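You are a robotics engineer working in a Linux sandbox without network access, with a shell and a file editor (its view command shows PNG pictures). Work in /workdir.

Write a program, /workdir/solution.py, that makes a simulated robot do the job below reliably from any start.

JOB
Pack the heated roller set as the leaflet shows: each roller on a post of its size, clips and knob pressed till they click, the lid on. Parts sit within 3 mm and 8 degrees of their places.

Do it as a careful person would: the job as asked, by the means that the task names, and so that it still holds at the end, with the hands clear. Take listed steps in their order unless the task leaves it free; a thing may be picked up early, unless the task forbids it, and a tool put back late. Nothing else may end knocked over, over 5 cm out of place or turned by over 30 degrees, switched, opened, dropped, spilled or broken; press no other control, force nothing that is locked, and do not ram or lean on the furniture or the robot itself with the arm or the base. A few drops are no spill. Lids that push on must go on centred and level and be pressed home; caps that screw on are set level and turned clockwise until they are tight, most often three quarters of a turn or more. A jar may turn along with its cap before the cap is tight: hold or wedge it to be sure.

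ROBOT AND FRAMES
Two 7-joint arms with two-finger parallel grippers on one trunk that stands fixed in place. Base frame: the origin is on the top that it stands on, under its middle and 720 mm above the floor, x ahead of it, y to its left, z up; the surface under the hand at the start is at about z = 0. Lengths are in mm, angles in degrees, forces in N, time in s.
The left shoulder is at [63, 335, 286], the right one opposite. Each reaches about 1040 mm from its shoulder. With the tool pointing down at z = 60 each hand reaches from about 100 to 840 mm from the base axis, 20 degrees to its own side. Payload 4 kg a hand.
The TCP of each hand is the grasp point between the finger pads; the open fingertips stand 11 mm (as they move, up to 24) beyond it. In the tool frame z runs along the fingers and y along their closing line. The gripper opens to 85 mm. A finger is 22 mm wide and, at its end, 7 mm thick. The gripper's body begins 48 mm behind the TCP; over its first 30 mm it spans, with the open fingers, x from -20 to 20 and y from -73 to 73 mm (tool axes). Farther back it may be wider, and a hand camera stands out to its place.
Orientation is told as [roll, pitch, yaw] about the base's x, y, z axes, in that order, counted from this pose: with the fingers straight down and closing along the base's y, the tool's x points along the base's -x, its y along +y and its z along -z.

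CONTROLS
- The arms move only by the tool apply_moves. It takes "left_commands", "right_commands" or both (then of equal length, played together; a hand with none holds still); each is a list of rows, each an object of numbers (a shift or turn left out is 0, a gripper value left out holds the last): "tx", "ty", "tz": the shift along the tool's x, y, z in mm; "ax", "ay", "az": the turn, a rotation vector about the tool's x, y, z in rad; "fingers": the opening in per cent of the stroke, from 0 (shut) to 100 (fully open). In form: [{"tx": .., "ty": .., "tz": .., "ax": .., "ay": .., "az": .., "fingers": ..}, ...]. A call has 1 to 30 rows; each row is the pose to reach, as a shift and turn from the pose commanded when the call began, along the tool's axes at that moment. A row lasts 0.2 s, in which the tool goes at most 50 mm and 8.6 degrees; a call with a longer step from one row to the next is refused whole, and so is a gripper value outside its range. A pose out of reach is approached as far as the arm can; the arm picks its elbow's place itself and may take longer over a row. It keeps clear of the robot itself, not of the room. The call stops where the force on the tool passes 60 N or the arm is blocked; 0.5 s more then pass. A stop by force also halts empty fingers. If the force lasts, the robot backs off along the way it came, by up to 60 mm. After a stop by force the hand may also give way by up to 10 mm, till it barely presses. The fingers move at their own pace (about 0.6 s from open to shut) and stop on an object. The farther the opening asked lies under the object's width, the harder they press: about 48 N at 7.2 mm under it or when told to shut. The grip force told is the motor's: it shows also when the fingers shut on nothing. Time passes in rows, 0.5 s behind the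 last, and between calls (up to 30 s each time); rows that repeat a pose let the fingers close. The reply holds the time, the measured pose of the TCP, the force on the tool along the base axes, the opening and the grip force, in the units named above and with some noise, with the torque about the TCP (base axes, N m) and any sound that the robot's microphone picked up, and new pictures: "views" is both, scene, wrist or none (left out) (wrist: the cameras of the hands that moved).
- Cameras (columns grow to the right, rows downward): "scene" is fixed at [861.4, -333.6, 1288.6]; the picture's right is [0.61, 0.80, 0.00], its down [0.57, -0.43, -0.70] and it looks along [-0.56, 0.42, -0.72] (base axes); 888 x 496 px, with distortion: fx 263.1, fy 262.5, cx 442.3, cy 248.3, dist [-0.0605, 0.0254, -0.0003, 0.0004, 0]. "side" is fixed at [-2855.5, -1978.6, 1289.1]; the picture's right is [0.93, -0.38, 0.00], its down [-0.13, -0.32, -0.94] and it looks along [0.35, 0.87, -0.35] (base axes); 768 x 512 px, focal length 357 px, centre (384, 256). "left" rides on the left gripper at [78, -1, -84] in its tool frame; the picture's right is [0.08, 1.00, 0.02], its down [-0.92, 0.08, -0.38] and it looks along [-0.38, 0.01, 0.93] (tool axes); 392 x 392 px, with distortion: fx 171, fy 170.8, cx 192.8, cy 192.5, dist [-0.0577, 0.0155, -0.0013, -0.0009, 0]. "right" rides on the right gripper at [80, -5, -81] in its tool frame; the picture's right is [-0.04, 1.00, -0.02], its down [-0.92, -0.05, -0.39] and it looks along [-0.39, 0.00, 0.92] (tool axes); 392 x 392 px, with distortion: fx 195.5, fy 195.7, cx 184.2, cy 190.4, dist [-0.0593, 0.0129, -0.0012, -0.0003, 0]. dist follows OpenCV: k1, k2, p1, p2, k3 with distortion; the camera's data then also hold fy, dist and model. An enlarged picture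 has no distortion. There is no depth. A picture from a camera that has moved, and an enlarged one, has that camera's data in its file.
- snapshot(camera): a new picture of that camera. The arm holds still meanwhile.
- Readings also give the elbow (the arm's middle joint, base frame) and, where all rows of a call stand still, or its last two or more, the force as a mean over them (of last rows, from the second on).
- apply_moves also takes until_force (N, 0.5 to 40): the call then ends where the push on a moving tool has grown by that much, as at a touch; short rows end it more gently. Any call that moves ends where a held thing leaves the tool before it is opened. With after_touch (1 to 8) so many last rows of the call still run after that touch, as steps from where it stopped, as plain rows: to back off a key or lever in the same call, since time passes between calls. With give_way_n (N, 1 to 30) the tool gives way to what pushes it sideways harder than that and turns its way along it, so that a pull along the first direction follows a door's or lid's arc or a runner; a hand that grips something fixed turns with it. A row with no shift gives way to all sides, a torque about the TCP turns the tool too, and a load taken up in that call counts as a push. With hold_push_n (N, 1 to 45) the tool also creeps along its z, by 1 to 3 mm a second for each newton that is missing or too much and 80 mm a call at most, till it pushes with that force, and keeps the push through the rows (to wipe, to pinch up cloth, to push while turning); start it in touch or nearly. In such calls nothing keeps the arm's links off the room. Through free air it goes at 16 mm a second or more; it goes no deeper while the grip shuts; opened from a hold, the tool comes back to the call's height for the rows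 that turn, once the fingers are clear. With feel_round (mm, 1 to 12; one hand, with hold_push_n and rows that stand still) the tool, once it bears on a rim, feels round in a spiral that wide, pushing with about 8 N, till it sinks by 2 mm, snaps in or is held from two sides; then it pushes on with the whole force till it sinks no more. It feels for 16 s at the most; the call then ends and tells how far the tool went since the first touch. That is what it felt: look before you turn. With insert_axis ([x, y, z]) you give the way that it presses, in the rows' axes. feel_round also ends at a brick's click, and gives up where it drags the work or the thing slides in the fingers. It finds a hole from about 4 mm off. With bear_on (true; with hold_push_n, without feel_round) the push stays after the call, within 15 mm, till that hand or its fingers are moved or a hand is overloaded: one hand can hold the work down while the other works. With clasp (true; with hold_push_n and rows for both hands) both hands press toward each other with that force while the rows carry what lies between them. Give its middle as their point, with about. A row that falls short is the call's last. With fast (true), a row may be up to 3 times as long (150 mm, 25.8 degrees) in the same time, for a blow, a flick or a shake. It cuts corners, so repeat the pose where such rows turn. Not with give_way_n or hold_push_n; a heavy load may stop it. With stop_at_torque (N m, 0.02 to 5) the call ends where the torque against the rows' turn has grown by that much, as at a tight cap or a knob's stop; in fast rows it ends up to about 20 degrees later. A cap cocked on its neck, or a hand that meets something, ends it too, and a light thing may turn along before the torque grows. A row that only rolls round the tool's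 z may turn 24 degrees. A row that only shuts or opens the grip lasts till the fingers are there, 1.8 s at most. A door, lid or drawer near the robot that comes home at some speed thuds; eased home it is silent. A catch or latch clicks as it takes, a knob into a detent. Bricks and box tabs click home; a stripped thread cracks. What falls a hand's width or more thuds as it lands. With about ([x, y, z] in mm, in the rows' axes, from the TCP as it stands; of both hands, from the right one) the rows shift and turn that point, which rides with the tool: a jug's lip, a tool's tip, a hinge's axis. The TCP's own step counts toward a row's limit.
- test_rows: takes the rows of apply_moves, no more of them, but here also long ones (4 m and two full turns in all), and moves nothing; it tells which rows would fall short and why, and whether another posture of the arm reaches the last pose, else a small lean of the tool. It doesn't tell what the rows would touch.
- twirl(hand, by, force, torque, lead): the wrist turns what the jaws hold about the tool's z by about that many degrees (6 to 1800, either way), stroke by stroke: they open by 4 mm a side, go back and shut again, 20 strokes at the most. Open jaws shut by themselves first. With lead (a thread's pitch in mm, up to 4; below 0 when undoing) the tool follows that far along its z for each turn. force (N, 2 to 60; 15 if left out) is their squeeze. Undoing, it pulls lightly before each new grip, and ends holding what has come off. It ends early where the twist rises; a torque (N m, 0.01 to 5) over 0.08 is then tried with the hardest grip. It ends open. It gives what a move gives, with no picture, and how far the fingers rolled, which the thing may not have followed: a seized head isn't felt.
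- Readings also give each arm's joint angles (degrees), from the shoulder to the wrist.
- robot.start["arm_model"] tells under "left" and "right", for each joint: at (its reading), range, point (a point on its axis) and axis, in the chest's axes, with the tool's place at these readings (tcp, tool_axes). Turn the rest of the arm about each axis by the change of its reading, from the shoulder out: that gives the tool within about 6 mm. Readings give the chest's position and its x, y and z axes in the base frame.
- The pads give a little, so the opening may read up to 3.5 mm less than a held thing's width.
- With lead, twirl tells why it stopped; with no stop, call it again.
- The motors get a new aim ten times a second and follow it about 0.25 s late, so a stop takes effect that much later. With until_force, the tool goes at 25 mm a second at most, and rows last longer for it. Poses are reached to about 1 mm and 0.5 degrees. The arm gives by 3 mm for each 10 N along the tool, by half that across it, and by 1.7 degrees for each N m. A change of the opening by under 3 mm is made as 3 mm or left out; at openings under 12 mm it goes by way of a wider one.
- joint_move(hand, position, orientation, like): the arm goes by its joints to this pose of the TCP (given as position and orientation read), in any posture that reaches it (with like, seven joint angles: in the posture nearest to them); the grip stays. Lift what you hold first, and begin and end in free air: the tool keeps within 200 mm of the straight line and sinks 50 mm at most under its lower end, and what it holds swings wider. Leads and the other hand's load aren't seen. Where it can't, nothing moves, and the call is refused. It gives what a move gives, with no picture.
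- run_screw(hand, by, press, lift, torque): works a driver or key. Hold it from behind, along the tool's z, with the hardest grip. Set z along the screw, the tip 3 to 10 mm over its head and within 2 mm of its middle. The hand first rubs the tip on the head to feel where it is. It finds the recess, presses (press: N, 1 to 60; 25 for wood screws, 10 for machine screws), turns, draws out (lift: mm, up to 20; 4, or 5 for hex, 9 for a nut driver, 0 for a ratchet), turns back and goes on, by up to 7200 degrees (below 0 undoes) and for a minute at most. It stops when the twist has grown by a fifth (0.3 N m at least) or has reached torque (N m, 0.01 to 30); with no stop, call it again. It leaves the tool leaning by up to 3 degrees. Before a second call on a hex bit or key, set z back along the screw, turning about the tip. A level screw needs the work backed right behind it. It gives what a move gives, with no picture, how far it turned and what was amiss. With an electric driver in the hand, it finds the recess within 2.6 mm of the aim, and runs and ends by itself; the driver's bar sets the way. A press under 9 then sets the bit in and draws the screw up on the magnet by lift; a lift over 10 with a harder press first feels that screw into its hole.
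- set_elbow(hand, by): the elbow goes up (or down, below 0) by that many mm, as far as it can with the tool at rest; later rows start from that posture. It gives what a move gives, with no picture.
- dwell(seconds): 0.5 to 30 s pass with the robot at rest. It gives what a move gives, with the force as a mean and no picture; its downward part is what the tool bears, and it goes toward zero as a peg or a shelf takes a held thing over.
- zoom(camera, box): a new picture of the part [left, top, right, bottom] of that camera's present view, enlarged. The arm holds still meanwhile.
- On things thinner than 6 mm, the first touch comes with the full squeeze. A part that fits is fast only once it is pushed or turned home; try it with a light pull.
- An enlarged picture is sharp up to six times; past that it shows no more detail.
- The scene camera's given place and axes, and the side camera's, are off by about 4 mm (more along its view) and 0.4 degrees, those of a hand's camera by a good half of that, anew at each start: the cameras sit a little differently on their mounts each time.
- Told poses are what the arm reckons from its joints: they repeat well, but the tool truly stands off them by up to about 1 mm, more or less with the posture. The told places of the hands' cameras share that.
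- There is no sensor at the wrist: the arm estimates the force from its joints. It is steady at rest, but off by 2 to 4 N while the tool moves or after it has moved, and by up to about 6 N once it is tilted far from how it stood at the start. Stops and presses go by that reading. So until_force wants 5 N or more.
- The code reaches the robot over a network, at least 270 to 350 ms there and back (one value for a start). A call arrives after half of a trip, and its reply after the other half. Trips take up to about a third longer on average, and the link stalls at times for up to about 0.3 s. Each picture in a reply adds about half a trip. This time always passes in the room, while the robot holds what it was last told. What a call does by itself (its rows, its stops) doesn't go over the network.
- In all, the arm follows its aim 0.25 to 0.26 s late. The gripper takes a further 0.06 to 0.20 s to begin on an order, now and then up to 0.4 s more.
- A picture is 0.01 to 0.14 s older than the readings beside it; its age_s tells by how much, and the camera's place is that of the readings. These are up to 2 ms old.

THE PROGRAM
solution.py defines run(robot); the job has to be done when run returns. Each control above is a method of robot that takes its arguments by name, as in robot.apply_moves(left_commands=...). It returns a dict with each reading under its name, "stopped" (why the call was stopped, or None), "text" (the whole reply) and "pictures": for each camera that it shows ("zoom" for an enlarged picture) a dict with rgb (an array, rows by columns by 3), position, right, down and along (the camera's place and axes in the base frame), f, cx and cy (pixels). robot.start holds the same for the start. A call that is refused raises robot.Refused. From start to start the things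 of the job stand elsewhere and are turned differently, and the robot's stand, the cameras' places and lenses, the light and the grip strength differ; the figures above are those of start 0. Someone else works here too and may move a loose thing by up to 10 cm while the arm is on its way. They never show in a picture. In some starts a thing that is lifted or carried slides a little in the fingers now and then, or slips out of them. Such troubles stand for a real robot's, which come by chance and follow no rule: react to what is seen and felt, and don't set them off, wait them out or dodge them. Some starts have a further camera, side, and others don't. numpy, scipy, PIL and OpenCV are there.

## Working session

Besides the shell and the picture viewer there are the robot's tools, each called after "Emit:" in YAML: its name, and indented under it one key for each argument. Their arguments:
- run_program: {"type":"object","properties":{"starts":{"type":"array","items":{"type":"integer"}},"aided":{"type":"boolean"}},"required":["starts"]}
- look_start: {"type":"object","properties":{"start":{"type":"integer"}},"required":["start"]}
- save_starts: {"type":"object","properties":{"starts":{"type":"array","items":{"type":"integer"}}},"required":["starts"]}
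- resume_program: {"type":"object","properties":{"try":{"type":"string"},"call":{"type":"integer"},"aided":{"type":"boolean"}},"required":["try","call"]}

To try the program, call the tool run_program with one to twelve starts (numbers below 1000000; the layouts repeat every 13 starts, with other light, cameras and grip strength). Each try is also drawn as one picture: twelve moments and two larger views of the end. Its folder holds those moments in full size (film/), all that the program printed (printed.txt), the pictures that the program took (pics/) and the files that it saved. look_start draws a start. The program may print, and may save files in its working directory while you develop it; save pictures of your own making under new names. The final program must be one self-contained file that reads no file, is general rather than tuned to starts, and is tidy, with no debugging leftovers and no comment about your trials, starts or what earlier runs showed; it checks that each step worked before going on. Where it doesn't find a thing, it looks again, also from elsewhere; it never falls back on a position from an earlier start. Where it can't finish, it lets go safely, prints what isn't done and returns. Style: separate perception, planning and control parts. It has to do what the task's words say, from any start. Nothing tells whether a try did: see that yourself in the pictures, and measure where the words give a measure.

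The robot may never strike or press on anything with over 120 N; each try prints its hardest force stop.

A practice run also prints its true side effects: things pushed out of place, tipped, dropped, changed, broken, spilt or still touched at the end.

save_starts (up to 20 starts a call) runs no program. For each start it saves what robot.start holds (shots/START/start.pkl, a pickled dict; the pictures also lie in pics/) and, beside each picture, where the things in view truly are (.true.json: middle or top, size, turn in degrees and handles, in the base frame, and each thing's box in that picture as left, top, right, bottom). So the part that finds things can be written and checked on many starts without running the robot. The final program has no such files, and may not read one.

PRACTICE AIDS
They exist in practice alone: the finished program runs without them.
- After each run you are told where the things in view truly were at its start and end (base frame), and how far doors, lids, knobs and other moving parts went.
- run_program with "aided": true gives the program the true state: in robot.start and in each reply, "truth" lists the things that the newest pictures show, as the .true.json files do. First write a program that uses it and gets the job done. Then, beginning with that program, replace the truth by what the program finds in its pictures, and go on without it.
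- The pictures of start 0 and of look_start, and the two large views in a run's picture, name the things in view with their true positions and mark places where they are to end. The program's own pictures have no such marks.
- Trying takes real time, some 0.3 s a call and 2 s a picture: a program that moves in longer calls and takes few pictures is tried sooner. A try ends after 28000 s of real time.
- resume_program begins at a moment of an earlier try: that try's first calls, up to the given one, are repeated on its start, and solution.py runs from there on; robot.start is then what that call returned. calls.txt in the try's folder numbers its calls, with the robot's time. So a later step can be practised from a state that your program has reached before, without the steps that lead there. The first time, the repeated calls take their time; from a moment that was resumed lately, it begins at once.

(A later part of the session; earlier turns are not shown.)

```bash
cd /workdir && ls -la . dev dev/src runs && cat dev/src/1_models.py
```

```text
.:
total 60
drwxr-xr-x  7 agent agent  4096 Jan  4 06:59 .
drwxr-xr-x 22 root  root   4096 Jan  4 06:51 ..
drwxr-xr-x  3 agent agent  4096 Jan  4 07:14 dev
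drwxr-xr-x  3 agent agent  4096 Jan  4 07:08 pics
drwxr-xr-x 10 agent agent  4096 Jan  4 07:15 runs
drwxr-xr-x 22 agent agent  4096 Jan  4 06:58 shots
-rw-r--r--  1 agent agent 31786 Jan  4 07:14 solution.py
drwxr-xr-x  3 agent agent  4096 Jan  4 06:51 start0

dev:
total 88
drwxr-xr-x 3 agent agent 4096 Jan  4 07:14 .
drwxr-xr-x 7 agent agent 4096 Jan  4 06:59 ..
-rw-r--r-- 1 agent agent 1447 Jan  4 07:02 col.py
-rw-r--r-- 1 agent agent 1519 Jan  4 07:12 col2.py
-rw-r--r-- 1 agent agent 1327 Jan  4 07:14 exp1.py
-rw-r--r-- 1 agent agent 5601 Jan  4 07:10 g.py
-rw-r--r-- 1 agent agent 1236 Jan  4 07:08 kin.py
-rw-r--r-- 1 agent agent 2569 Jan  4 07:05 lib0.py
-rw-r--r-- 1 agent agent  684 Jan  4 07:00 mont.py
drwxr-xr-x 2 agent agent 4096 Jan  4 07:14 src
-rw-r--r-- 1 agent agent  180 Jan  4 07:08 t1.py
-rw-r--r-- 1 agent agent 1307 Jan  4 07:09 t2.py
-rw-r--r-- 1 agent agent  933 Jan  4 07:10 t3.py
-rw-r--r-- 1 agent agent  965 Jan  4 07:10 t3m.py
-rw-r--r-- 1 agent agent 1929 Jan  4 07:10 t4.py
-rw-r--r-- 1 agent agent 1710 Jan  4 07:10 t5.py
-rw-r--r-- 1 agent agent  579 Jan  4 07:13 t6.py
-rw-r--r-- 1 agent agent 1203 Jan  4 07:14 wrap.py
-rw-r--r-- 1 agent agent  415 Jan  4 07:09 x.pkl
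-rw-r--r-- 1 agent agent 1055 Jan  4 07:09 x2.pkl
-rw-r--r-- 1 agent agent 1055 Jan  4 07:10 x3.pkl

dev/src:
total 44
drwxr-xr-x 2 agent agent  4096 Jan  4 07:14 .
drwxr-xr-x 3 agent agent  4096 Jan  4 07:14 ..
-rw-r--r-- 1 agent agent  6972 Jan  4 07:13 1_models.py
-rw-r--r-- 1 agent agent 15922 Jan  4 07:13 2_see.py
-rw-r--r-- 1 agent agent  1043 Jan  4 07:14 4_plan.py
-rw-r--r-- 1 agent agent  5319 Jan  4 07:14 5_arm.py

runs:
total 40
drwxr-xr-x 10 agent agent 4096 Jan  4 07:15 .
drwxr-xr-x  7 agent agent 4096 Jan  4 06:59 ..
drwxr-xr-x  3 agent agent 4096 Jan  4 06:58 002_start1
drwxr-xr-x  4 agent agent 4096 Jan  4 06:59 003_start0
drwxr-xr-x  4 agent agent 4096 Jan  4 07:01 004_start0
drwxr-xr-x  4 agent agent 4096 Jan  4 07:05 005_start0
drwxr-xr-x  4 agent agent 4096 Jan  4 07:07 006_start0
drwxr-xr-x  4 agent agent 4096 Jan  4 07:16 007_start11
drwxr-xr-x  4 agent agent 4096 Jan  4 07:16 007_start12
drwxr-xr-x  4 agent agent 4096 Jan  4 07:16 007_start2
"""Packs the heated roller set: rollers by size, clips, knob, then the lid.

The file has four parts: models (the shapes of the kit and of the hand), perception (pictures to
poses), planning (grasps that are in reach and clear of the rest) and control (the moves, each one
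checked). Lengths are in mm, angles in degrees and forces in N.
"""
from dataclasses import dataclass, field, replace
from itertools import product

import cv2
import numpy as np
from scipy.ndimage import gaussian_filter1d, map_coordinates
from scipy.spatial.transform import Rotation

# ======================================================================================
# Models
# ======================================================================================

X, Y, Z = np.eye(3)


def turn(axis, degrees):
    return Rotation.from_rotvec(np.asarray(axis, float) * np.radians(degrees)).as_matrix()


def unit(v):
    return v / np.maximum(np.linalg.norm(v, axis=-1, keepdims=True), 1e-9)


def angle_between(a, b):
    return np.degrees(np.arccos(np.clip(unit(a) @ unit(b), -1, 1)))


def wrap(degrees, period=360):
    return (degrees + period / 2) % period - period / 2


def heading(v):
    return np.degrees(np.arctan2(v[1], v[0]))


def steps(reach, step):
    return np.arange(-int(reach / step), int(reach / step) + 1) * float(step)


def lattice(xs=(0,), ys=(0,), zs=(0,)):
    return np.stack(np.meshgrid(xs, ys, zs, indexing="ij"), -1).reshape(-1, 3).astype(float)


@dataclass(frozen=True, eq=False)
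class Pose:
    """A place t, a rotation R and a scale s."""
    t: np.ndarray = field(default_factory=lambda: np.zeros(3))
    R: np.ndarray = field(default_factory=lambda: np.eye(3))
    s: float = 1.0

    def __call__(self, points):
        return self.s * np.asarray(points, float) @ self.R.T + self.t

    def __matmul__(self, other):
        return Pose(self(other.t), self.R @ other.R, self.s * other.s)

    @property
    def inverse(self):
        return Pose(-self.R.T @ self.t / self.s, self.R.T, 1 / self.s)

    @property
    def yaw(self):
        return heading(self.R[:, 1]) - 90

    @property
    def tilt(self):
        return angle_between(self.R[:, 2], Z)

    def shifted(self, by):
        return Pose(self.t + by, self.R, self.s)

    def nudged(self, d, axes):
        """Changed by a shift d[:3] and a turn d[3:6] along the given axes, and by d[6] in scale."""
        return Pose(self.t + axes @ d[:3], turn(axes @ d[3:6], 1) @ self.R, self.s * (1 + sum(d[6:])))


def lathe(profile, sides=48):
    """The corners of a round body with the given (radius, height) profile."""
    a = np.linspace(0, 2 * np.pi, sides, endpoint=False)
    return np.vstack([np.c_[r * np.cos(a), r * np.sin(a), np.full(sides, z)] for r, z in profile])


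def extrusion(profile, half_length):
    """The corners of a prism along y with the given (x, z) profile."""
    return np.array([(x, y, z) for x, z in profile for y in (-half_length, half_length)], float)


def rounded_box(half, radius):
    a = np.radians(np.arange(-90, 91, 22.5))
    ball = lathe(zip(radius * np.cos(a), radius * np.sin(a)), 16)
    return np.vstack([ball[(ball * s >= -1e-9).all(1)] + s * (np.array(half) - radius)
                      for s in lattice((-1, 1), (-1, 1), (-1, 1))])


@dataclass(frozen=True, eq=False)
class Kind:
    """A part of the kit. Its frame is at the middle of what is seen of it, z up, y along it."""
    name: str
    colour: str
    pieces: list            # convex bodies that make its outline in a picture
    half: tuple             # half its footprint as it stands
    foot: float             # heights of its ends
    top: float
    width: float            # what the fingers shut on
    depths: tuple           # how far under its top the fingertips go, the best first
    round: bool = True
    bore: float = 0.0
    snaps: bool = False     # has to be pressed till it clicks


def roller(name, colour, radius, bore):
    return Kind(name, colour, [lathe([(radius, -30), (radius, 30)])], (radius, radius), -30, 30,
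                2 * radius, (24, 15), bore=bore)


def clip_pieces():
    wing = [(3.3, 2.5), (5.8, 2.5), (8.55, 16.4), (6.1, 16.4)]
    teeth = [(2.4, -1.5), (6.4, -1.5), (6.4, -12), (5.2, -16.5), (3.6, -16.5), (2.4, -13)]
    hinge = [(x, z) for x in (-6.2, 6.2) for z in (-1.5, 2.2)]
    halves = [extrusion(wing, 11), extrusion(teeth, 14)]
    return halves + [p * (-1, 1, 1) for p in halves] + [extrusion(hinge, 13.9)]


JUMBO = roller("jumbo roller", "pink", 19, 12.4)
LARGE = roller("large roller", "teal", 15, 9.4)
SMALL = roller("small roller", "yellow", 11.5, 6.6)
CLIP = Kind("clip", "white", clip_pieces(), (8.5, 14), -16.5, 16.5, 22, (11.5,), round=False, snaps=True)
KNOB = Kind("knob", "yellow", [lathe([(14.2, -8), (14.2, 6), (13.6, 7.4), (12.2, 8)])], (14.2, 14.2),
            -8, 8, 28.4, (12,), snaps=True)
LID = Kind("lid", "purple", [rounded_box((7.5, 27.5, 11), 3)], (75, 115), -80, 11, 15, (18,), round=False)
LEAFLET_ORDER = (JUMBO, LARGE, SMALL, CLIP, KNOB, LID)
LID_ROOF = -11          # the clear cover's top, from the middle of the handle

# The base. Its frame is at the middle of the hot plate, x away from the clip rail, z up.
PLATE_HALF = (68.0, 107.8)
RIM_HEIGHT, RIM_WIDTH = 4.6, 3.0
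BODY_X, BODY_Y, BODY_HEIGHT = (-127, 82), (-129, 129), 35.6
POST_HEIGHT = 49.4
RAIL_X, RAIL_HEIGHT, BLOCK_HEIGHT = -103.0, 19.6, 23.6
SLOTS_Y, SLOT_HALF = (97, 53, 9, -35), 15.0
PIN, PIN_PROFILE = np.array([-103.0, -98.0, 0.0]), [(3, -0.4), (3, 9.4), (2.35, 10.4)]
POST_ROWS = {JUMBO: 45.0, LARGE: -5.0, SMALL: -49.0}
SEATS = {kind: [Pose(np.array([x, y, -kind.foot])) for y in (-84, -28, 28, 84)]
         for kind, x in POST_ROWS.items()}
SEATS[CLIP] = [Pose(np.array([RAIL_X, y, RAIL_HEIGHT + 1.5])) for y in SLOTS_Y]
SEATS[KNOB] = [Pose(PIN - KNOB.foot * Z)]
SEATS[LID] = [Pose((-0.4 - LID.foot) * Z)]

# The hand, in the tool frame.
STROKE = 85.2
PAD_HALF_WIDTH = 11.0
TOOL_DOWN = np.diag([-1.0, 1.0, -1.0])


def fingertip(gap):
    """How far beyond the TCP the fingertips stand at this opening."""
    return np.sqrt(57.5 ** 2 - (gap / 2 - 5.5) ** 2) - 33.0


def hand_boxes(gap):
    """The hand as boxes, each given by its x, y and z ranges; the pads come first."""
    y, tip, w = gap / 2, fingertip(gap), PAD_HALF_WIDTH
    finger = [((-w, w), (y, y + 7), (tip - 37, tip)),
              ((-8, 8), (y + 7, y + 13), (tip - 37, tip - 6)),
              ((-18, 18), (y - 1, y + 16), (tip - 60, tip - 37)),
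              ((-14, 14), (y + 16, y + 34), (tip - 60, tip - 43)),
              ((-20, 20), (10, 48 + y * 0.6), (-95, tip - 60)),
              ((-20, 20), (40, 63 + y * 0.25), (-95, tip - 75))]
    boxes = [(bx, (side * by[0], side * by[1]), bz) for bx, by, bz in finger for side in (1, -1)]
    return boxes + [((-20, 20), (-42, 42), (-95, -48)),        # palm
                    ((-56, 45), (-45, 45), (-160, -82)),       # body
                    ((62, 100), (-20, 20), (-115, -76))]       # camera
```

```bash
cd /workdir && cat dev/src/2_see.py
```

```text
# ======================================================================================
# Perception
# ======================================================================================

def camera_pose(picture):
    u, _, vt = np.linalg.svd(np.c_[picture["right"], picture["down"], picture["along"]])
    return Pose(np.array(picture["position"], float), u @ vt)


@dataclass
class Mount:
    """A hand camera's place on the tool as told, and the correction that calibration finds."""
    told: Pose
    fix: Pose = field(default_factory=Pose)


def ramp(values, low, high):
    return np.clip((values - low) / (high - low), 0, 1)


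class View:
    """A picture of a hand camera with its geometry."""

    def __init__(self, picture, mount, gap):
        self.rgb = np.asarray(picture["rgb"], np.float32)
        self.size = np.array(self.rgb.shape[1::-1])
        self.focal = np.array([picture["f"], picture.get("fy", picture["f"])], float)
        self.centre = np.array([picture["cx"], picture["cy"]]) - 0.5
        self.dist = np.array(picture.get("dist", np.zeros(5)), float)
        self.told, self.mount, self.gap = camera_pose(picture), mount, gap
        self.tool = self.told @ mount.told.inverse
        self._tints = None

    @property
    def camera(self):
        return self.told @ self.mount.fix

    def project(self, points):
        camera = self.camera
        q = (np.asarray(points, float) - camera.t) @ camera.R
        depth = np.maximum(q[..., 2], 1.0)
        x, y = q[..., 0] / depth, q[..., 1] / depth
        k1, k2, p1, p2, k3 = self.dist
        r = np.minimum(x * x + y * y, 4.0)
        g = 1 + r * (k1 + r * (k2 + r * k3))
        bent = [x * g + 2 * p1 * x * y + p2 * (r + 2 * x * x), y * g + p1 * (r + 2 * y * y) + 2 * p2 * x * y]
        return np.stack(bent, -1) * self.focal + self.centre

    def on_level(self, pixels, z):
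        """Where the rays of these pixels meet the level z."""
        flat = ((np.asarray(pixels, float) - self.centre) / self.focal).reshape(-1, 1, 2)
        flat = cv2.undistortPoints(flat, np.eye(3), self.dist).reshape(-1, 2)
        camera = self.camera
        rays = np.c_[flat, np.ones(len(flat))] @ camera.R.T
        return camera.t + rays * ((z - camera.t[2]) / np.minimum(rays[:, 2:], -0.05))

    def mm_per_pixel(self, point):
        return self.camera.inverse(point)[2] / self.focal[0]

    def shows(self, pixels, margin=0):
        return ((pixels >= margin) & (pixels <= self.size - 1 - margin)).all(-1)

    def lookup(self, image, points, outside=0.0):
        pixels = self.project(points)
        at = np.clip(np.rint(pixels), 0, self.size - 1).astype(int)
        return np.where(self.shows(pixels), image[at[..., 1], at[..., 0]], outside)

    def cover(self, pieces, grow=0):
        """The mask of the pixels that these convex bodies cover."""
        mask = np.zeros(self.rgb.shape[:2], np.uint8)
        for piece in pieces:
            corners = np.clip(self.project(piece), -4000, 4000)
            cv2.fillConvexPoly(mask, cv2.convexHull(np.rint(corners * 8).astype(np.int32)), 1, shift=3)
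        return cv2.dilate(mask, np.ones((2 * grow + 1,) * 2, np.uint8)) > 0

    def hand_cover(self, grow=2):
        return self.cover([self.tool(lattice(*box)) for box in hand_boxes(self.gap)[:-2]], grow)

    def tints(self):
        """Log brightness, magenta against green and red against blue, all relative to the greys."""
        if self._tints is None:
            r, g, b = np.moveaxis(np.log(cv2.GaussianBlur(self.rgb, (0, 0), 0.7) + 12), 2, 0)
            maps = [(r + g + b) / 3, (r + b) / 2 - g, r - b]
            grey = (maps[0] > 4.1) & (maps[0] < 5.5) & (abs(maps[1]) < 0.17) & (abs(maps[2]) < 0.25)
            grey &= ~self.hand_cover()
            if grey.mean() < 0.02:
                grey[:] = True
            self._tints = [m - np.median(m[grey]) for m in maps]
        return self._tints

    def likeness(self, colour):
        """How much each pixel looks like that colour, from 0 to 1."""
        light, magenta, warm = self.tints()
        if colour == "pink":
            return ramp(magenta, 0.06, 0.14) * ramp(light, -0.5, -0.25)
        if colour == "purple":
            return ramp(magenta, 0.08, 0.2) * ramp(light, 0.1, -0.2)
        if colour == "teal":
            return ramp(warm, -0.2, -0.45)
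        if colour == "yellow":
            return ramp(warm, 0.15, 0.4) * ramp(magenta, -0.05, -0.14)
        return ramp(light, 0.1, 0.3) * ramp(np.hypot(magenta, warm / 2), 0.2, 0.14)


# ---- model edges: each is a pair of arrays, points and the directions of the edge at them ----

def join(edges):
    edges = list(edges)
    return np.vstack([e[0] for e in edges]), np.vstack([e[1] for e in edges])


def line_edge(a, b, spacing=4.0):
    a, b = np.array(a, float), np.array(b, float)
    n = max(2, int(np.linalg.norm(b - a) / spacing))
    return a + (b - a) * (np.arange(n)[:, None] + 0.5) / n, np.tile(unit(b - a), (n, 1))


def circle_edge(centre, radius, n=32):
    spokes = lathe([(1, 0)], n)
    return np.array(centre) + radius * spokes, np.cross(Z, spokes)


def outline(view, pieces, n=120):
    """The silhouette of a union of convex bodies. It runs clockwise in the picture."""
    hulls = []
    for piece in pieces:
        pixels = view.project(piece).astype(np.float32)
        order = cv2.convexHull(pixels, returnPoints=False).ravel()
        hulls.append((piece[order], pixels[order]))
    spacing = max(cv2.arcLength(cv2.convexHull(np.vstack([h[1] for h in hulls])), True) / n, 1e-3)
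    edges = []
    for corners, pixels in hulls:
        run = np.r_[0, np.cumsum(np.linalg.norm(np.roll(pixels, -1, 0) - pixels, axis=1))]
        at = np.arange(spacing / 2, run[-1], spacing)
        i = np.searchsorted(run, at) - 1
        sides = (np.roll(corners, -1, 0) - corners)[i]
        points = corners[i] + sides * ((at - run[i]) / (run[i + 1] - run[i]))[:, None]
        free, seen = np.ones(len(points), bool), view.project(points)
        for _, other in hulls:
            if other is not pixels:
                along, off = unit(np.roll(other, -1, 0) - other), seen[:, None] - other
                free &= (along[:, 0] * off[..., 1] - along[:, 1] * off[..., 0] < -0.2).any(1)
        edges.append((points[free], unit(sides[free])))
    return join(edges)


def unhidden(view, edges, hidden):
    free = ~view.lookup(hidden, edges[0], True).astype(bool)
    return edges[0][free], edges[1][free]


def part_edges(view, kind, pose):
    """A part's silhouette and, of a roller, the two circles of the end that faces the camera."""
    edges = [outline(view, [pose(p) for p in kind.pieces])]
    height = pose.inverse(view.camera.t)[2]
    if kind.bore and abs(height) > kind.top + 15:
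        for radius in (kind.bore, kind.half[0]):
            points, ways = circle_edge(np.sign(height) * kind.top * Z, radius, 40)
            edges.append((pose(points), ways @ pose.R.T))
    return join(edges)


def base_edges(view, pose):
    """Where bare metal meets the purple body: round the plate, on the rail and on the pin."""
    eye, (a, b) = pose.inverse(view.camera.t), PLATE_HALF
    edges = []
    for side in (1, -1):
        z = RIM_HEIGHT * (side * eye[0] > a)
        edges.append(line_edge((side * a, 3 - b, z), (side * a, b - 3, z)))
        z = RIM_HEIGHT * (side * eye[1] > b)
        edges.append(line_edge((3 - a, side * b, z), (a - 3, side * b, z)))
    near = np.sign(eye[0] - RAIL_X)
    for y in SLOTS_Y:
        x = RAIL_X - near * 1.6
        edges.append(line_edge((x, y - 10, RAIL_HEIGHT), (x, y + 10, RAIL_HEIGHT), 2))
    points, ways = join(edges)
    return join([(pose(points), ways @ pose.R.T), outline(view, [pose(lathe(PIN_PROFILE, 24) + PIN)], 20)])


def post_pieces(pose):
    return [pose(lathe([(kind.bore, 0), (kind.bore, POST_HEIGHT)], 12) + seat.t * (1, 1, 0))
            for kind in POST_ROWS for seat in SEATS[kind]]


def finger_edges(view):
    """The edges of the pads that the hand's own camera sees against the background."""
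    y, tip, w = view.gap / 2, fingertip(view.gap), PAD_HALF_WIDTH
    points, ways = join(edge for side in (1, -1) for edge in (
        line_edge((w - 3, side * y, tip), (3 - w, side * y, tip), 1.5),
        line_edge((-w, side * y, tip - 3), (-w, side * y, tip - 24), 1.5),
        line_edge((w, side * (y + 2), tip), (w, side * (y + 6), tip), 0.7)))
    return view.tool(points), ways @ view.tool.R.T


# ---- fitting models to pictures ----

def match_edges(view, edges, reach):
    """Looks for the picture's edge within reach (pixels) across each model edge.

    Gives the points that found one, how far off it is (pixels), and the gradient of that
    distance for a shift of the point.
    """
    points, ways = edges
    pixels = view.project(points)
    along = unit(view.project(points + 0.1 * ways) - pixels)
    across = along[:, ::-1] * (-1, 1)
    offsets = steps(reach + 2, 0.25)
    grid = (pixels[:, None, None] + offsets[:, None, None] * across[:, None, None]
            + np.array([-1.0, 0.0, 1.0])[:, None] * along[:, None, None])
    profile = np.stack([map_coordinates(view.rgb[..., c], [grid[..., 1], grid[..., 0]], order=1,
                                        mode="nearest").mean(2) for c in range(3)], -1)
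    slope = 4 * np.linalg.norm(gaussian_filter1d(profile, 2.5, axis=1, order=1), axis=2)
    before, peak, after = slope[:, 7:-9], slope[:, 8:-8], slope[:, 9:-7]
    offsets = offsets[8:-8]
    merit = np.where((peak >= before) & (peak > after), peak, 0) * np.exp(-0.5 * (offsets / reach) ** 2)
    at = np.arange(len(points)), merit.argmax(1)
    miss = offsets[at[1]] + 0.125 * (before[at] - after[at]) / (before[at] - 2 * peak[at] + after[at] - 1e-9)
    found = (merit[at] > 0) & (peak[at] > 4.5) & view.shows(pixels, 3)
    gradient = np.stack([((view.project(points + 0.01 * e) - pixels) * across).sum(1) * 100 for e in (X, Y, Z)], 1)
    return points[found], miss[found], gradient[found]


def motion_terms(points, gradient, origin, axes):
    """How the misses change with a shift along, and a turn about, the axes, and with the scale."""
    arms = points - origin
    return np.c_[gradient @ axes, np.radians(np.cross(arms, gradient) @ axes), (arms * gradient).sum(1)]


def solve_robustly(terms, miss, leeway, so_far, reach):
    """The step that best explains the misses, heedless of outliers; leeway is each unknown's prior spread."""
    stiffness = (0.6 / np.maximum(leeway, 1e-6)) ** 2
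    step = np.zeros(len(stiffness))
    for spread in np.geomspace(reach / 1.5, max(0.45, reach / 6), 10):
        weight = 1 / (1 + ((miss - terms @ step) / spread) ** 2) ** 2
        step = np.linalg.solve(terms.T @ (terms * weight[:, None]) + np.diag(stiffness),
                               terms.T @ (weight * miss) - stiffness * so_far)
    return step


def agreement(view, edges, tolerance=1.0):
    """The share of the model's edges that the picture bears out."""
    if len(edges[0]) < 12:
        return 0.0
    return float((abs(match_edges(view, edges, 1.5 + tolerance)[1]) < tolerance).sum() / len(edges[0]))


def fit_pose(views, edges_of, pose, leeway, reaches=(4, 3, 2, 1.5), axes=np.eye(3)):
    """Draws a pose onto the edges in the views. Gives it with the share of edges that agree."""
    leeway, so_far = np.r_[leeway, 0.0], np.zeros(7)
    for reach in reaches:
        points, miss, gradient = map(np.concatenate, zip(*(match_edges(v, edges_of(v, pose), reach) for v in views)))
        step = solve_robustly(motion_terms(points, gradient, pose.t, axes), miss, leeway, so_far, reach)
        pose, so_far = pose.nudged(step, axes), so_far + step
    return pose, np.mean([agreement(v, edges_of(v, pose), max(0.8, 0.3 / v.mm_per_pixel(pose.t))) for v in views])


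def best_match(view, image, probes_of, poses, shifts):
    """Of all these poses under all these shifts, the one whose weighted probes score highest."""
    best = (-np.inf, None)
    for pose in poses:
        points, weights = probes_of(pose)
        scores = view.lookup(image, points + shifts[:, None]) @ weights
        if scores.max() > best[0]:
            best = (scores.max(), pose.shifted(shifts[scores.argmax()]))
    return best[1], best[0]


def blobs(mask, least):
    """The pixels of each patch of the mask with at least so many, the largest first."""
    count, labels, stats, _ = cv2.connectedComponentsWithStats(mask.astype(np.uint8))
    order = sorted(range(1, count), key=lambda i: -stats[i, cv2.CC_STAT_AREA])
    return [np.argwhere(labels == i)[:, ::-1] for i in order if stats[i, cv2.CC_STAT_AREA] >= least]


# ---- the base and the cameras' calibration ----

def visible_base_edges(pose, others=()):
    """A function that gives the base's edges less what posts, hand and the other bodies hide."""
    masks = {}

    def edges_of(view, at):
        if view not in masks:
            masks[view] = view.cover(post_pieces(pose) + list(others), 2) | view.hand_cover()
        return unhidden(view, base_edges(view, at), masks[view])
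    return edges_of


def fit_base(view, guess, others=(), slack=2.0):
    """The base near where it is thought to be (within slack), and how well it fits."""
    widest = max(2.0, 1.5 * slack / view.mm_per_pixel(guess.t))
    return fit_pose([view], visible_base_edges(guess, others), guess, slack * np.array([1, 1, 0.5, 0, 0, 0.2]),
                    np.geomspace(widest, 1.5, 4))


def find_base(view, level, scale=1.0, others=()):
    """Searches the whole picture for the base, whose plate lies at about that level."""
    grid = lattice(np.arange(-142, 100, 7), steps(143, 11))
    x, y = grid[:, 0], abs(grid[:, 1])
    frame = (x > BODY_X[0]) & (x < BODY_X[1]) & (y < BODY_Y[1]) & ((abs(x) > PLATE_HALF[0]) | (y > PLATE_HALF[1]))
    weights = np.where(frame, 1 / frame.sum(), -1 / (~frame).sum())
    purple = view.likeness("purple")

    def probes_of(pose):
        return pose(grid), weights

    for pixels in blobs(purple > 0.5, 400)[:2]:
        middle = view.on_level(pixels, level).mean(0)
        poses = [Pose(middle, turn(Z, a), scale) for a in range(0, 360, 8)]
        pose, _ = best_match(view, purple, probes_of, poses, lattice(steps(96, 8), steps(64, 8)))
        for reach in (8, 2):
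            poses = [Pose(view.on_level(view.project(pose.t), pose.t[2] + dz)[0], turn(Z, a) @ pose.R, scale)
                     for a in steps(0.75 * reach, reach / 4) for dz in steps(3 * reach, reach)]
            pose, score = best_match(view, purple, probes_of, poses, lattice(*[steps(reach, reach / 4)] * 2))
        for slack in (5.0, 3.0):
            pose, quality = fit_base(view, pose, others, slack)
        if score > 0.4 and quality > 0.55:
            return pose
    return None


def calibrate(views, base):
    """Corrects the camera's mount from views of the base from several sides and of its own fingers.

    Gives the base's pose and scale, and the share of edges that agree.
    """
    mount = views[0].mount
    leeway = np.array([10, 10, 10, 0, 0, 3, 0.02, 3, 3, 5, 0.4, 0.4, 0.4])
    so_far = np.zeros(len(leeway))
    for reach in (12, 9, 6, 4, 3, 2, 1.5):
        edges_of, terms, misses = visible_base_edges(base), [], []
        for view in views:
            for edges, on_base in ((edges_of(view, base), 1), (finger_edges(view), 0)):
                points, miss, gradient = match_edges(view, edges, reach)
                terms.append(np.c_[on_base * motion_terms(points, gradient, base.t, np.eye(3)),
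                                   -motion_terms(points, gradient, view.camera.t, view.camera.R)[:, :6]])
                misses.append(miss)
        step = solve_robustly(np.vstack(terms), np.concatenate(misses), leeway, so_far, reach)
        base, so_far = base.nudged(step[:7], np.eye(3)), so_far + step
        mount.fix = mount.fix.nudged(step[7:], mount.fix.R)
    return base, min(agreement(view, edges_of(view, base)) for view in views)
```

```bash
cd /workdir && cat dev/src/4_plan.py dev/src/5_arm.py dev/exp1.py dev/wrap.py dev/mont.py
```

```text
# ======================================================================================
# Planning
# ======================================================================================

UPPER_ARM, FOREARM, WRIST_TO_TCP = 420.8, 314.4, 309.5


def posture(shoulder, stance):
    """The joint angles that reach this stance with the elbow up; the elbow's is 0 if it is too far."""
    R, side = stance.pose.R, np.sign(shoulder[1])
    to_wrist = stance.t - WRIST_TO_TCP * R[:, 2] - shoulder
    bend = np.arccos(np.clip((to_wrist @ to_wrist - UPPER_ARM ** 2 - FOREARM ** 2) / (2 * UPPER_ARM * FOREARM), -1, 1))
    lift = angle_between(to_wrist, Z) - heading((UPPER_ARM + FOREARM * np.cos(bend), FOREARM * np.sin(bend)))
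    forearm = turn(Z, heading(to_wrist)) @ turn(Y, lift + np.degrees(bend))
    wrist = forearm.T @ R @ turn(Z, 180)
    return np.array([-side * heading(to_wrist), lift, 0, np.degrees(bend), side * heading(wrist[:, 2]),
                     angle_between(wrist[:, 2], Z), side * heading((-wrist[2, 0], wrist[2, 1]))])


# ======================================================================================
# Control
# ======================================================================================

class Setback(Exception):
    """A step did not work out; the job looks at the table again and goes on from what it sees."""


@dataclass(frozen=True, eq=False)
class Stance:
    """A tool pose with a level closing line: where the camera side heads, and how far the wrist leans that way."""
    t: np.ndarray
    head: float = 0.0
    lean: float = 0.0

    @property
    def pose(self):
        return Pose(self.t, turn(Z, self.head) @ turn(Y, self.lean) @ turn(X, 180))

    def shifted(self, by):
        return replace(self, t=self.t + by)

    def at_height(self, z):
        return self.shifted((z - self.t[2]) * Z)

    def toward(self, other, share):
        return Stance(self.t + share * (other.t - self.t), self.head + share * (other.head - self.head),
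                      self.lean + share * (other.lean - self.lean))


class Arm:
    """One arm with its gripper and its camera."""

    def __init__(self, robot, name):
        self.robot, self.name, self.reply = robot, name, robot.start
        self.side = 1 if name == "left" else -1
        chest = np.array(robot.start["chest position"])
        self.shoulder = chest + robot.start["arm_model"][name]["point"][1]
        self.lens = robot.start["pictures"].get(name) or robot.snapshot(camera=name)["pictures"][name]
        self.mount = Mount(self.pose.inverse @ camera_pose(self.lens))

    # ---- readings ----

    def reading(self, what):
        return np.array(self.reply[f"{self.name}_{what}"], float)

    @property
    def pose(self):
        turned = Rotation.from_euler("xyz", self.reading("orientation"), degrees=True).as_matrix()
        return Pose(self.reading("position"), turned @ TOOL_DOWN)

    @property
    def stance(self):
        pose = self.pose
        bearing = heading(pose.t - self.shoulder)
        head = bearing + wrap(pose.yaw + 180 - bearing)
        fingers = turn(Z, -head) @ pose.R[:, 2]
        return Stance(pose.t, head, np.degrees(np.arctan2(-fingers[0], -fingers[2])))

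    @property
    def gap(self):
        return float(self.reading("finger_gap"))

    # ---- pictures ----

    def snapshot(self):
        return View(self.robot.snapshot(camera=self.name)["pictures"][self.name], self.mount, self.gap)

    def zoom(self, points, margin=6.0):
        """An enlarged picture that holds these points with a margin (mm) round them."""
        camera = self.pose @ self.mount.told
        right, down, along = camera.R.T
        view = View({**self.lens, "position": camera.t, "right": right, "down": down, "along": along},
                    self.mount, self.gap)
        pixels, full = view.project(points), view.size.min()
        side = np.clip(np.ptp(pixels, axis=0).max() + 2 * margin / view.mm_per_pixel(points.mean(0)), full / 6, full)
        corner = np.clip((pixels.min(0) + pixels.max(0) - side) / 2, 0, view.size - side)
        reply = self.robot.zoom(camera=self.name, box=[float(v) for v in np.r_[corner, corner + side]])
        return View(reply["pictures"]["zoom"], self.mount, self.gap)

    # ---- moves ----

    def play(self, stances, gap=None, **options):
        """Runs through these stances, one a row."""
        back, rows = self.stance.pose.inverse if stances is None else self.pose.inverse, []
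        for stance in stances:
            step = back @ stance.pose
            values = np.r_[step.t, Rotation.from_matrix(step.R).as_rotvec()]
            rows.append(dict(zip(("tx", "ty", "tz", "ax", "ay", "az"), map(float, values))))
        return self.send(rows, gap, **options)

    def send(self, rows, gap=None, **options):
        if gap is not None:
            rows = [{**row, "fingers": float(np.clip(100 * gap / STROKE, 0, 100))} for row in rows]
        self.reply = self.robot.apply_moves(**{f"{self.name}_commands": rows}, **options)
        return self.reply["stopped"]

    def move(self, *waypoints, gap=None, pace=40.0):
        """Goes through free air by way of the waypoints, at most pace mm a row."""
        at, path = self.stance, []
        for goal in waypoints:
            turning = np.hypot(goal.head - at.head, goal.lean - at.lean)
            rows = int(max(np.linalg.norm(goal.t - at.t) / pace, turning / 7.5)) + 1
            path += [at.toward(goal, (i + 1) / rows) for i in range(rows)]
            at = goal
        for first in range(0, len(path), 30):
            leg = path[first:first + 30]
            stopped = self.play(leg, gap)
            if stopped:
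                raise Setback(stopped)
            if "out of reach" in self.reply["text"] or np.linalg.norm(self.pose.t - leg[-1].t) > 12:
                raise Setback(f"the {self.name} hand fell short of its aim")

    def grip(self, gap):
        self.send([{}], gap)

    def unfold(self, stance):
        """Goes to this stance by the joints, into the posture with the elbow up."""
        angles = Rotation.from_matrix(stance.pose.R @ TOOL_DOWN).as_euler("xyz", degrees=True)
        self.reply = self.robot.joint_move(hand=self.name, position=stance.t.tolist(), orientation=angles.tolist(),
                                           like=posture(self.shoulder, stance).tolist())
def eye_at(arm,place,head):
    s=Stance(np.zeros(3),head);return s.shifted(np.array(place,float)-s.pose(arm.mount.told.t))
def run(robot):
    arms=[Arm(robot,'left'),Arm(robot,'right')]
    park=lambda a:Stance(np.array([330,a.side*480,300.]),0)
    for a in arms[::-1]:
        a.unfold(park(a));print(a.reading('joint angles'),posture(a.shoulder,park(a)))
    T=robot.start['truth']
    for a in arms:
        a.move(eye_at(a,[430,a.side*100+120,370],0));v=a.snapshot();base=find_base(v,42);print(base.t,base.yaw)
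        views=[]
        for h in (-90*a.side,0,90*a.side):
            a.move(eye_at(a,base([-20,0,270])+turn(Z,h)@X*50,h));print(a.reading('joint angles'),posture(a.shoulder,a.stance))
            views.append(a.zoom(np.vstack([base(lattice((-110,70),(-112,112))),a.pose(lattice((-11,11),(-50,50),(11,-13)))])))
        base,q=calibrate(views,base);print('CAL',a.name,base.t,base.yaw,base.s,q,a.mount.fix.t,Rotation.from_matrix(a.mount.fix.R).as_rotvec(degrees=True))
        a.move(eye_at(a,base([60,190,290]) if a.side>0 else base([30,-330,300]),0));a.snapshot();print(a.reading('joint angles'))
        if a.side<0:
            for t in T[-4:]: a.zoom(np.array(t['centre'])+(Z*35 if 'lid' in t['name'] else 0)+lattice((-15,15),(-28,28),(-15,15)))
        a.move(park(a));print(a.reading('joint angles'))


# ---- development wrapper ----
import pickle as _pk, traceback as _tb, time as _time
np.set_printoptions(precision=2, suppress=True, linewidth=200)
_LOG = []
class _Proxy:
    def __init__(s, r): s.r = r; s.start = r.start; s.Refused = r.Refused; _LOG.append(('start', {}, _pack(r.start)))
    def __getattr__(s, n):
        def f(**kw):
            try: a = getattr(s.r, n)(**kw)
            except s.r.Refused as e:
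                _LOG.append((n, kw, {'refused': str(e)})); print('REFUSED', n, e); raise
            _LOG.append((n, kw, _pack(a)))
            ex = [l for l in a['text'].split('\n') if not l.startswith(('left_', 'right_', 'chest', 'clock', 'left joints', 'right joints', 'taken')) and 'times; it has' not in l]
            if ex: print('   #%d %.0fs' % (len(_LOG) - 1, a.get('clock', 0)), ' | '.join(ex)[:420])
            return a
        return f
def _pack(a):
    a = dict(a)
    a['pictures'] = {k: {**p, 'rgb': cv2.imencode('.png', p['rgb'])[1]} for k, p in a.get('pictures', {}).items() if k not in ('scene', 'side')}
    return a
_run = run
def run(robot):
    try: _run(_Proxy(robot))
    except Exception: print(_tb.format_exc())
    _pk.dump(_LOG, open('log.pkl', 'wb'))
import sys,cv2,numpy as np,os
# usage: mont.py out cols scale rot files...
out,cols,scale,rot=sys.argv[1],int(sys.argv[2]),float(sys.argv[3]),int(sys.argv[4])
ims=[]
for f in sys.argv[5:]:
    im=cv2.imread(f)
    if rot: im=im[::-1,::-1].copy()
    im=cv2.resize(im,None,fx=scale,fy=scale,interpolation=cv2.INTER_CUBIC if scale>1 else cv2.INTER_AREA)
    cv2.putText(im,os.path.basename(f)[:-4],(3,12),0,0.4,(0,255,255),1)
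    ims.append(im)
H=max(i.shape[0] for i in ims);W=max(i.shape[1] for i in ims)
rows=(len(ims)+cols-1)//cols
M=np.zeros((rows*H,cols*W,3),np.uint8)
for k,i in enumerate(ims): M[k//cols*H:k//cols*H+i.shape[0],k%cols*W:k%cols*W+i.shape[1]]=i
cv2.imwrite(out,M)
```

```bash
cd /workdir && ls runs/007_start11 runs/007_start11/pics runs/007_start11/film; cat runs/007_start11/calls.txt | head -50; cat runs/007_start11/printed.txt | cut -c1-300 | head -40; python dev/mont.py /tmp/m.png 4 0.6 1 runs/007_start11/pics/0*_{left,right,zoom}*.png; python -c "
import cv2;print(cv2.imread('/tmp/m.png').shape)"
```

```text
runs/007_start11:
calls.txt
film
film.png
log.pkl
pics
printed.txt
solution.py

runs/007_start11/film:
00_0s.png
01_6s.png
02_16s.png
03_25s.png
04_33s.png
05_38s.png
06_44s.png
07_49s.png
08_57s.png
09_62s.png
10_67s.png
11_67s.png

runs/007_start11/pics:
000_left.json
000_left.png
000_right.json
000_right.png
000_scene.json
000_scene.png
006_left.json
006_left.png
009_zoom.json
009_zoom.png
011_zoom.json
011_zoom.png
014_zoom.json
014_zoom.png
016_left.json
016_left.png
021_right.json
021_right.png
024_zoom.json
024_zoom.png
026_zoom.json
026_zoom.png
029_zoom.json
029_zoom.png
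031_right.json
031_right.png
032_zoom.json
032_zoom.png
034_zoom.json
034_zoom.png
035_zoom.json
035_zoom.png
036_zoom.json
036_zoom.png
1 6.2 s joint_move
2 16.0 s joint_move
3 19.0 s apply_moves
4 19.4 s snapshot
5 24.8 s apply_moves
6 25.2 s zoom
7 28.9 s apply_moves
8 29.3 s zoom
9 32.7 s apply_moves
10 33.0 s zoom
11 37.6 s apply_moves
12 37.9 s snapshot
13 40.1 s apply_moves
14 43.7 s apply_moves
15 44.1 s snapshot
16 49.3 s apply_moves
17 49.7 s zoom
18 53.1 s apply_moves
19 53.5 s zoom
20 57.0 s apply_moves
21 57.4 s zoom
22 61.1 s apply_moves
23 61.5 s snapshot
24 62.0 s zoom
25 62.6 s zoom
26 63.2 s zoom
27 63.7 s zoom
28 67.1 s apply_moves
[-16.8   1.   12.8 107.   -0.2  72.   29.8] [-28.79   0.64   0.   107.34   0.    72.02  28.79]
[-18.5   0.9  11.3 107.2  -0.4  71.8  29.7] [-28.15   0.99   0.   106.99  -0.    72.02  28.15]
[299.34 133.27  45.9 ] -1.580169957765392
[ 12.8   2.5 -24.4 119.3   1.1  58.7  52.5] [ 37.84   1.89   0.   119.63   0.09  58.54  52.41]
[ 19.5   0.9 -26.1 120.9   0.7  57.9 -46.1] [ 46.62   0.69   0.   121.01   0.43  57.96 -46.95]
[  27.4    7.1  -20.7  114.5    2.9   59.1 -139.6] [  47.09    6.54    0.    114.57    0.16   59.03 -137.37]
CAL left [301.94 132.13  47.01] -1.5142789774894112 0.996594597689514 0.9502762430939227 [ 0.14  0.31 -4.13] [ 0.34 -0.03 -0.11]
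[  7.2  -7.2   5.3 124.1   0.4  63.2  -2.2]
[ -5.9   0.7  24.  107.2  -0.4  72.   29.8]
[302.51 132.13  48.91] -1.8417414786602535
[ 37.6  34.4 -44.   82.8  24.5  72.7   5.6] [64.21 27.76  0.   83.47  0.05 68.86 25.38]
[ 54.9  31.6 -20.2  79.   10.8  70.8 -76. ] [ 67.79  30.48   0.    78.66  -0.1   70.9  -67.96]
[  65.6   34.8    1.4   71.3   -0.8   74.3 -154.1] [  65.57   35.02    0.     70.91    0.13   74.34 -155.51]
CAL right [302.64 132.59  47.59] -1.6455209844343983 0.9956193939048246 0.945054945054945 [ 0.2  -1.52  2.28] [-0.08 -0.09 -0.1 ]
[ 43.1  -7.5   5.7 122.2   0.8  65.1 -37.5]
[ 22.4   0.   52.4 108.   -0.1  71.9  30.1]
(940, 940, 3)
```

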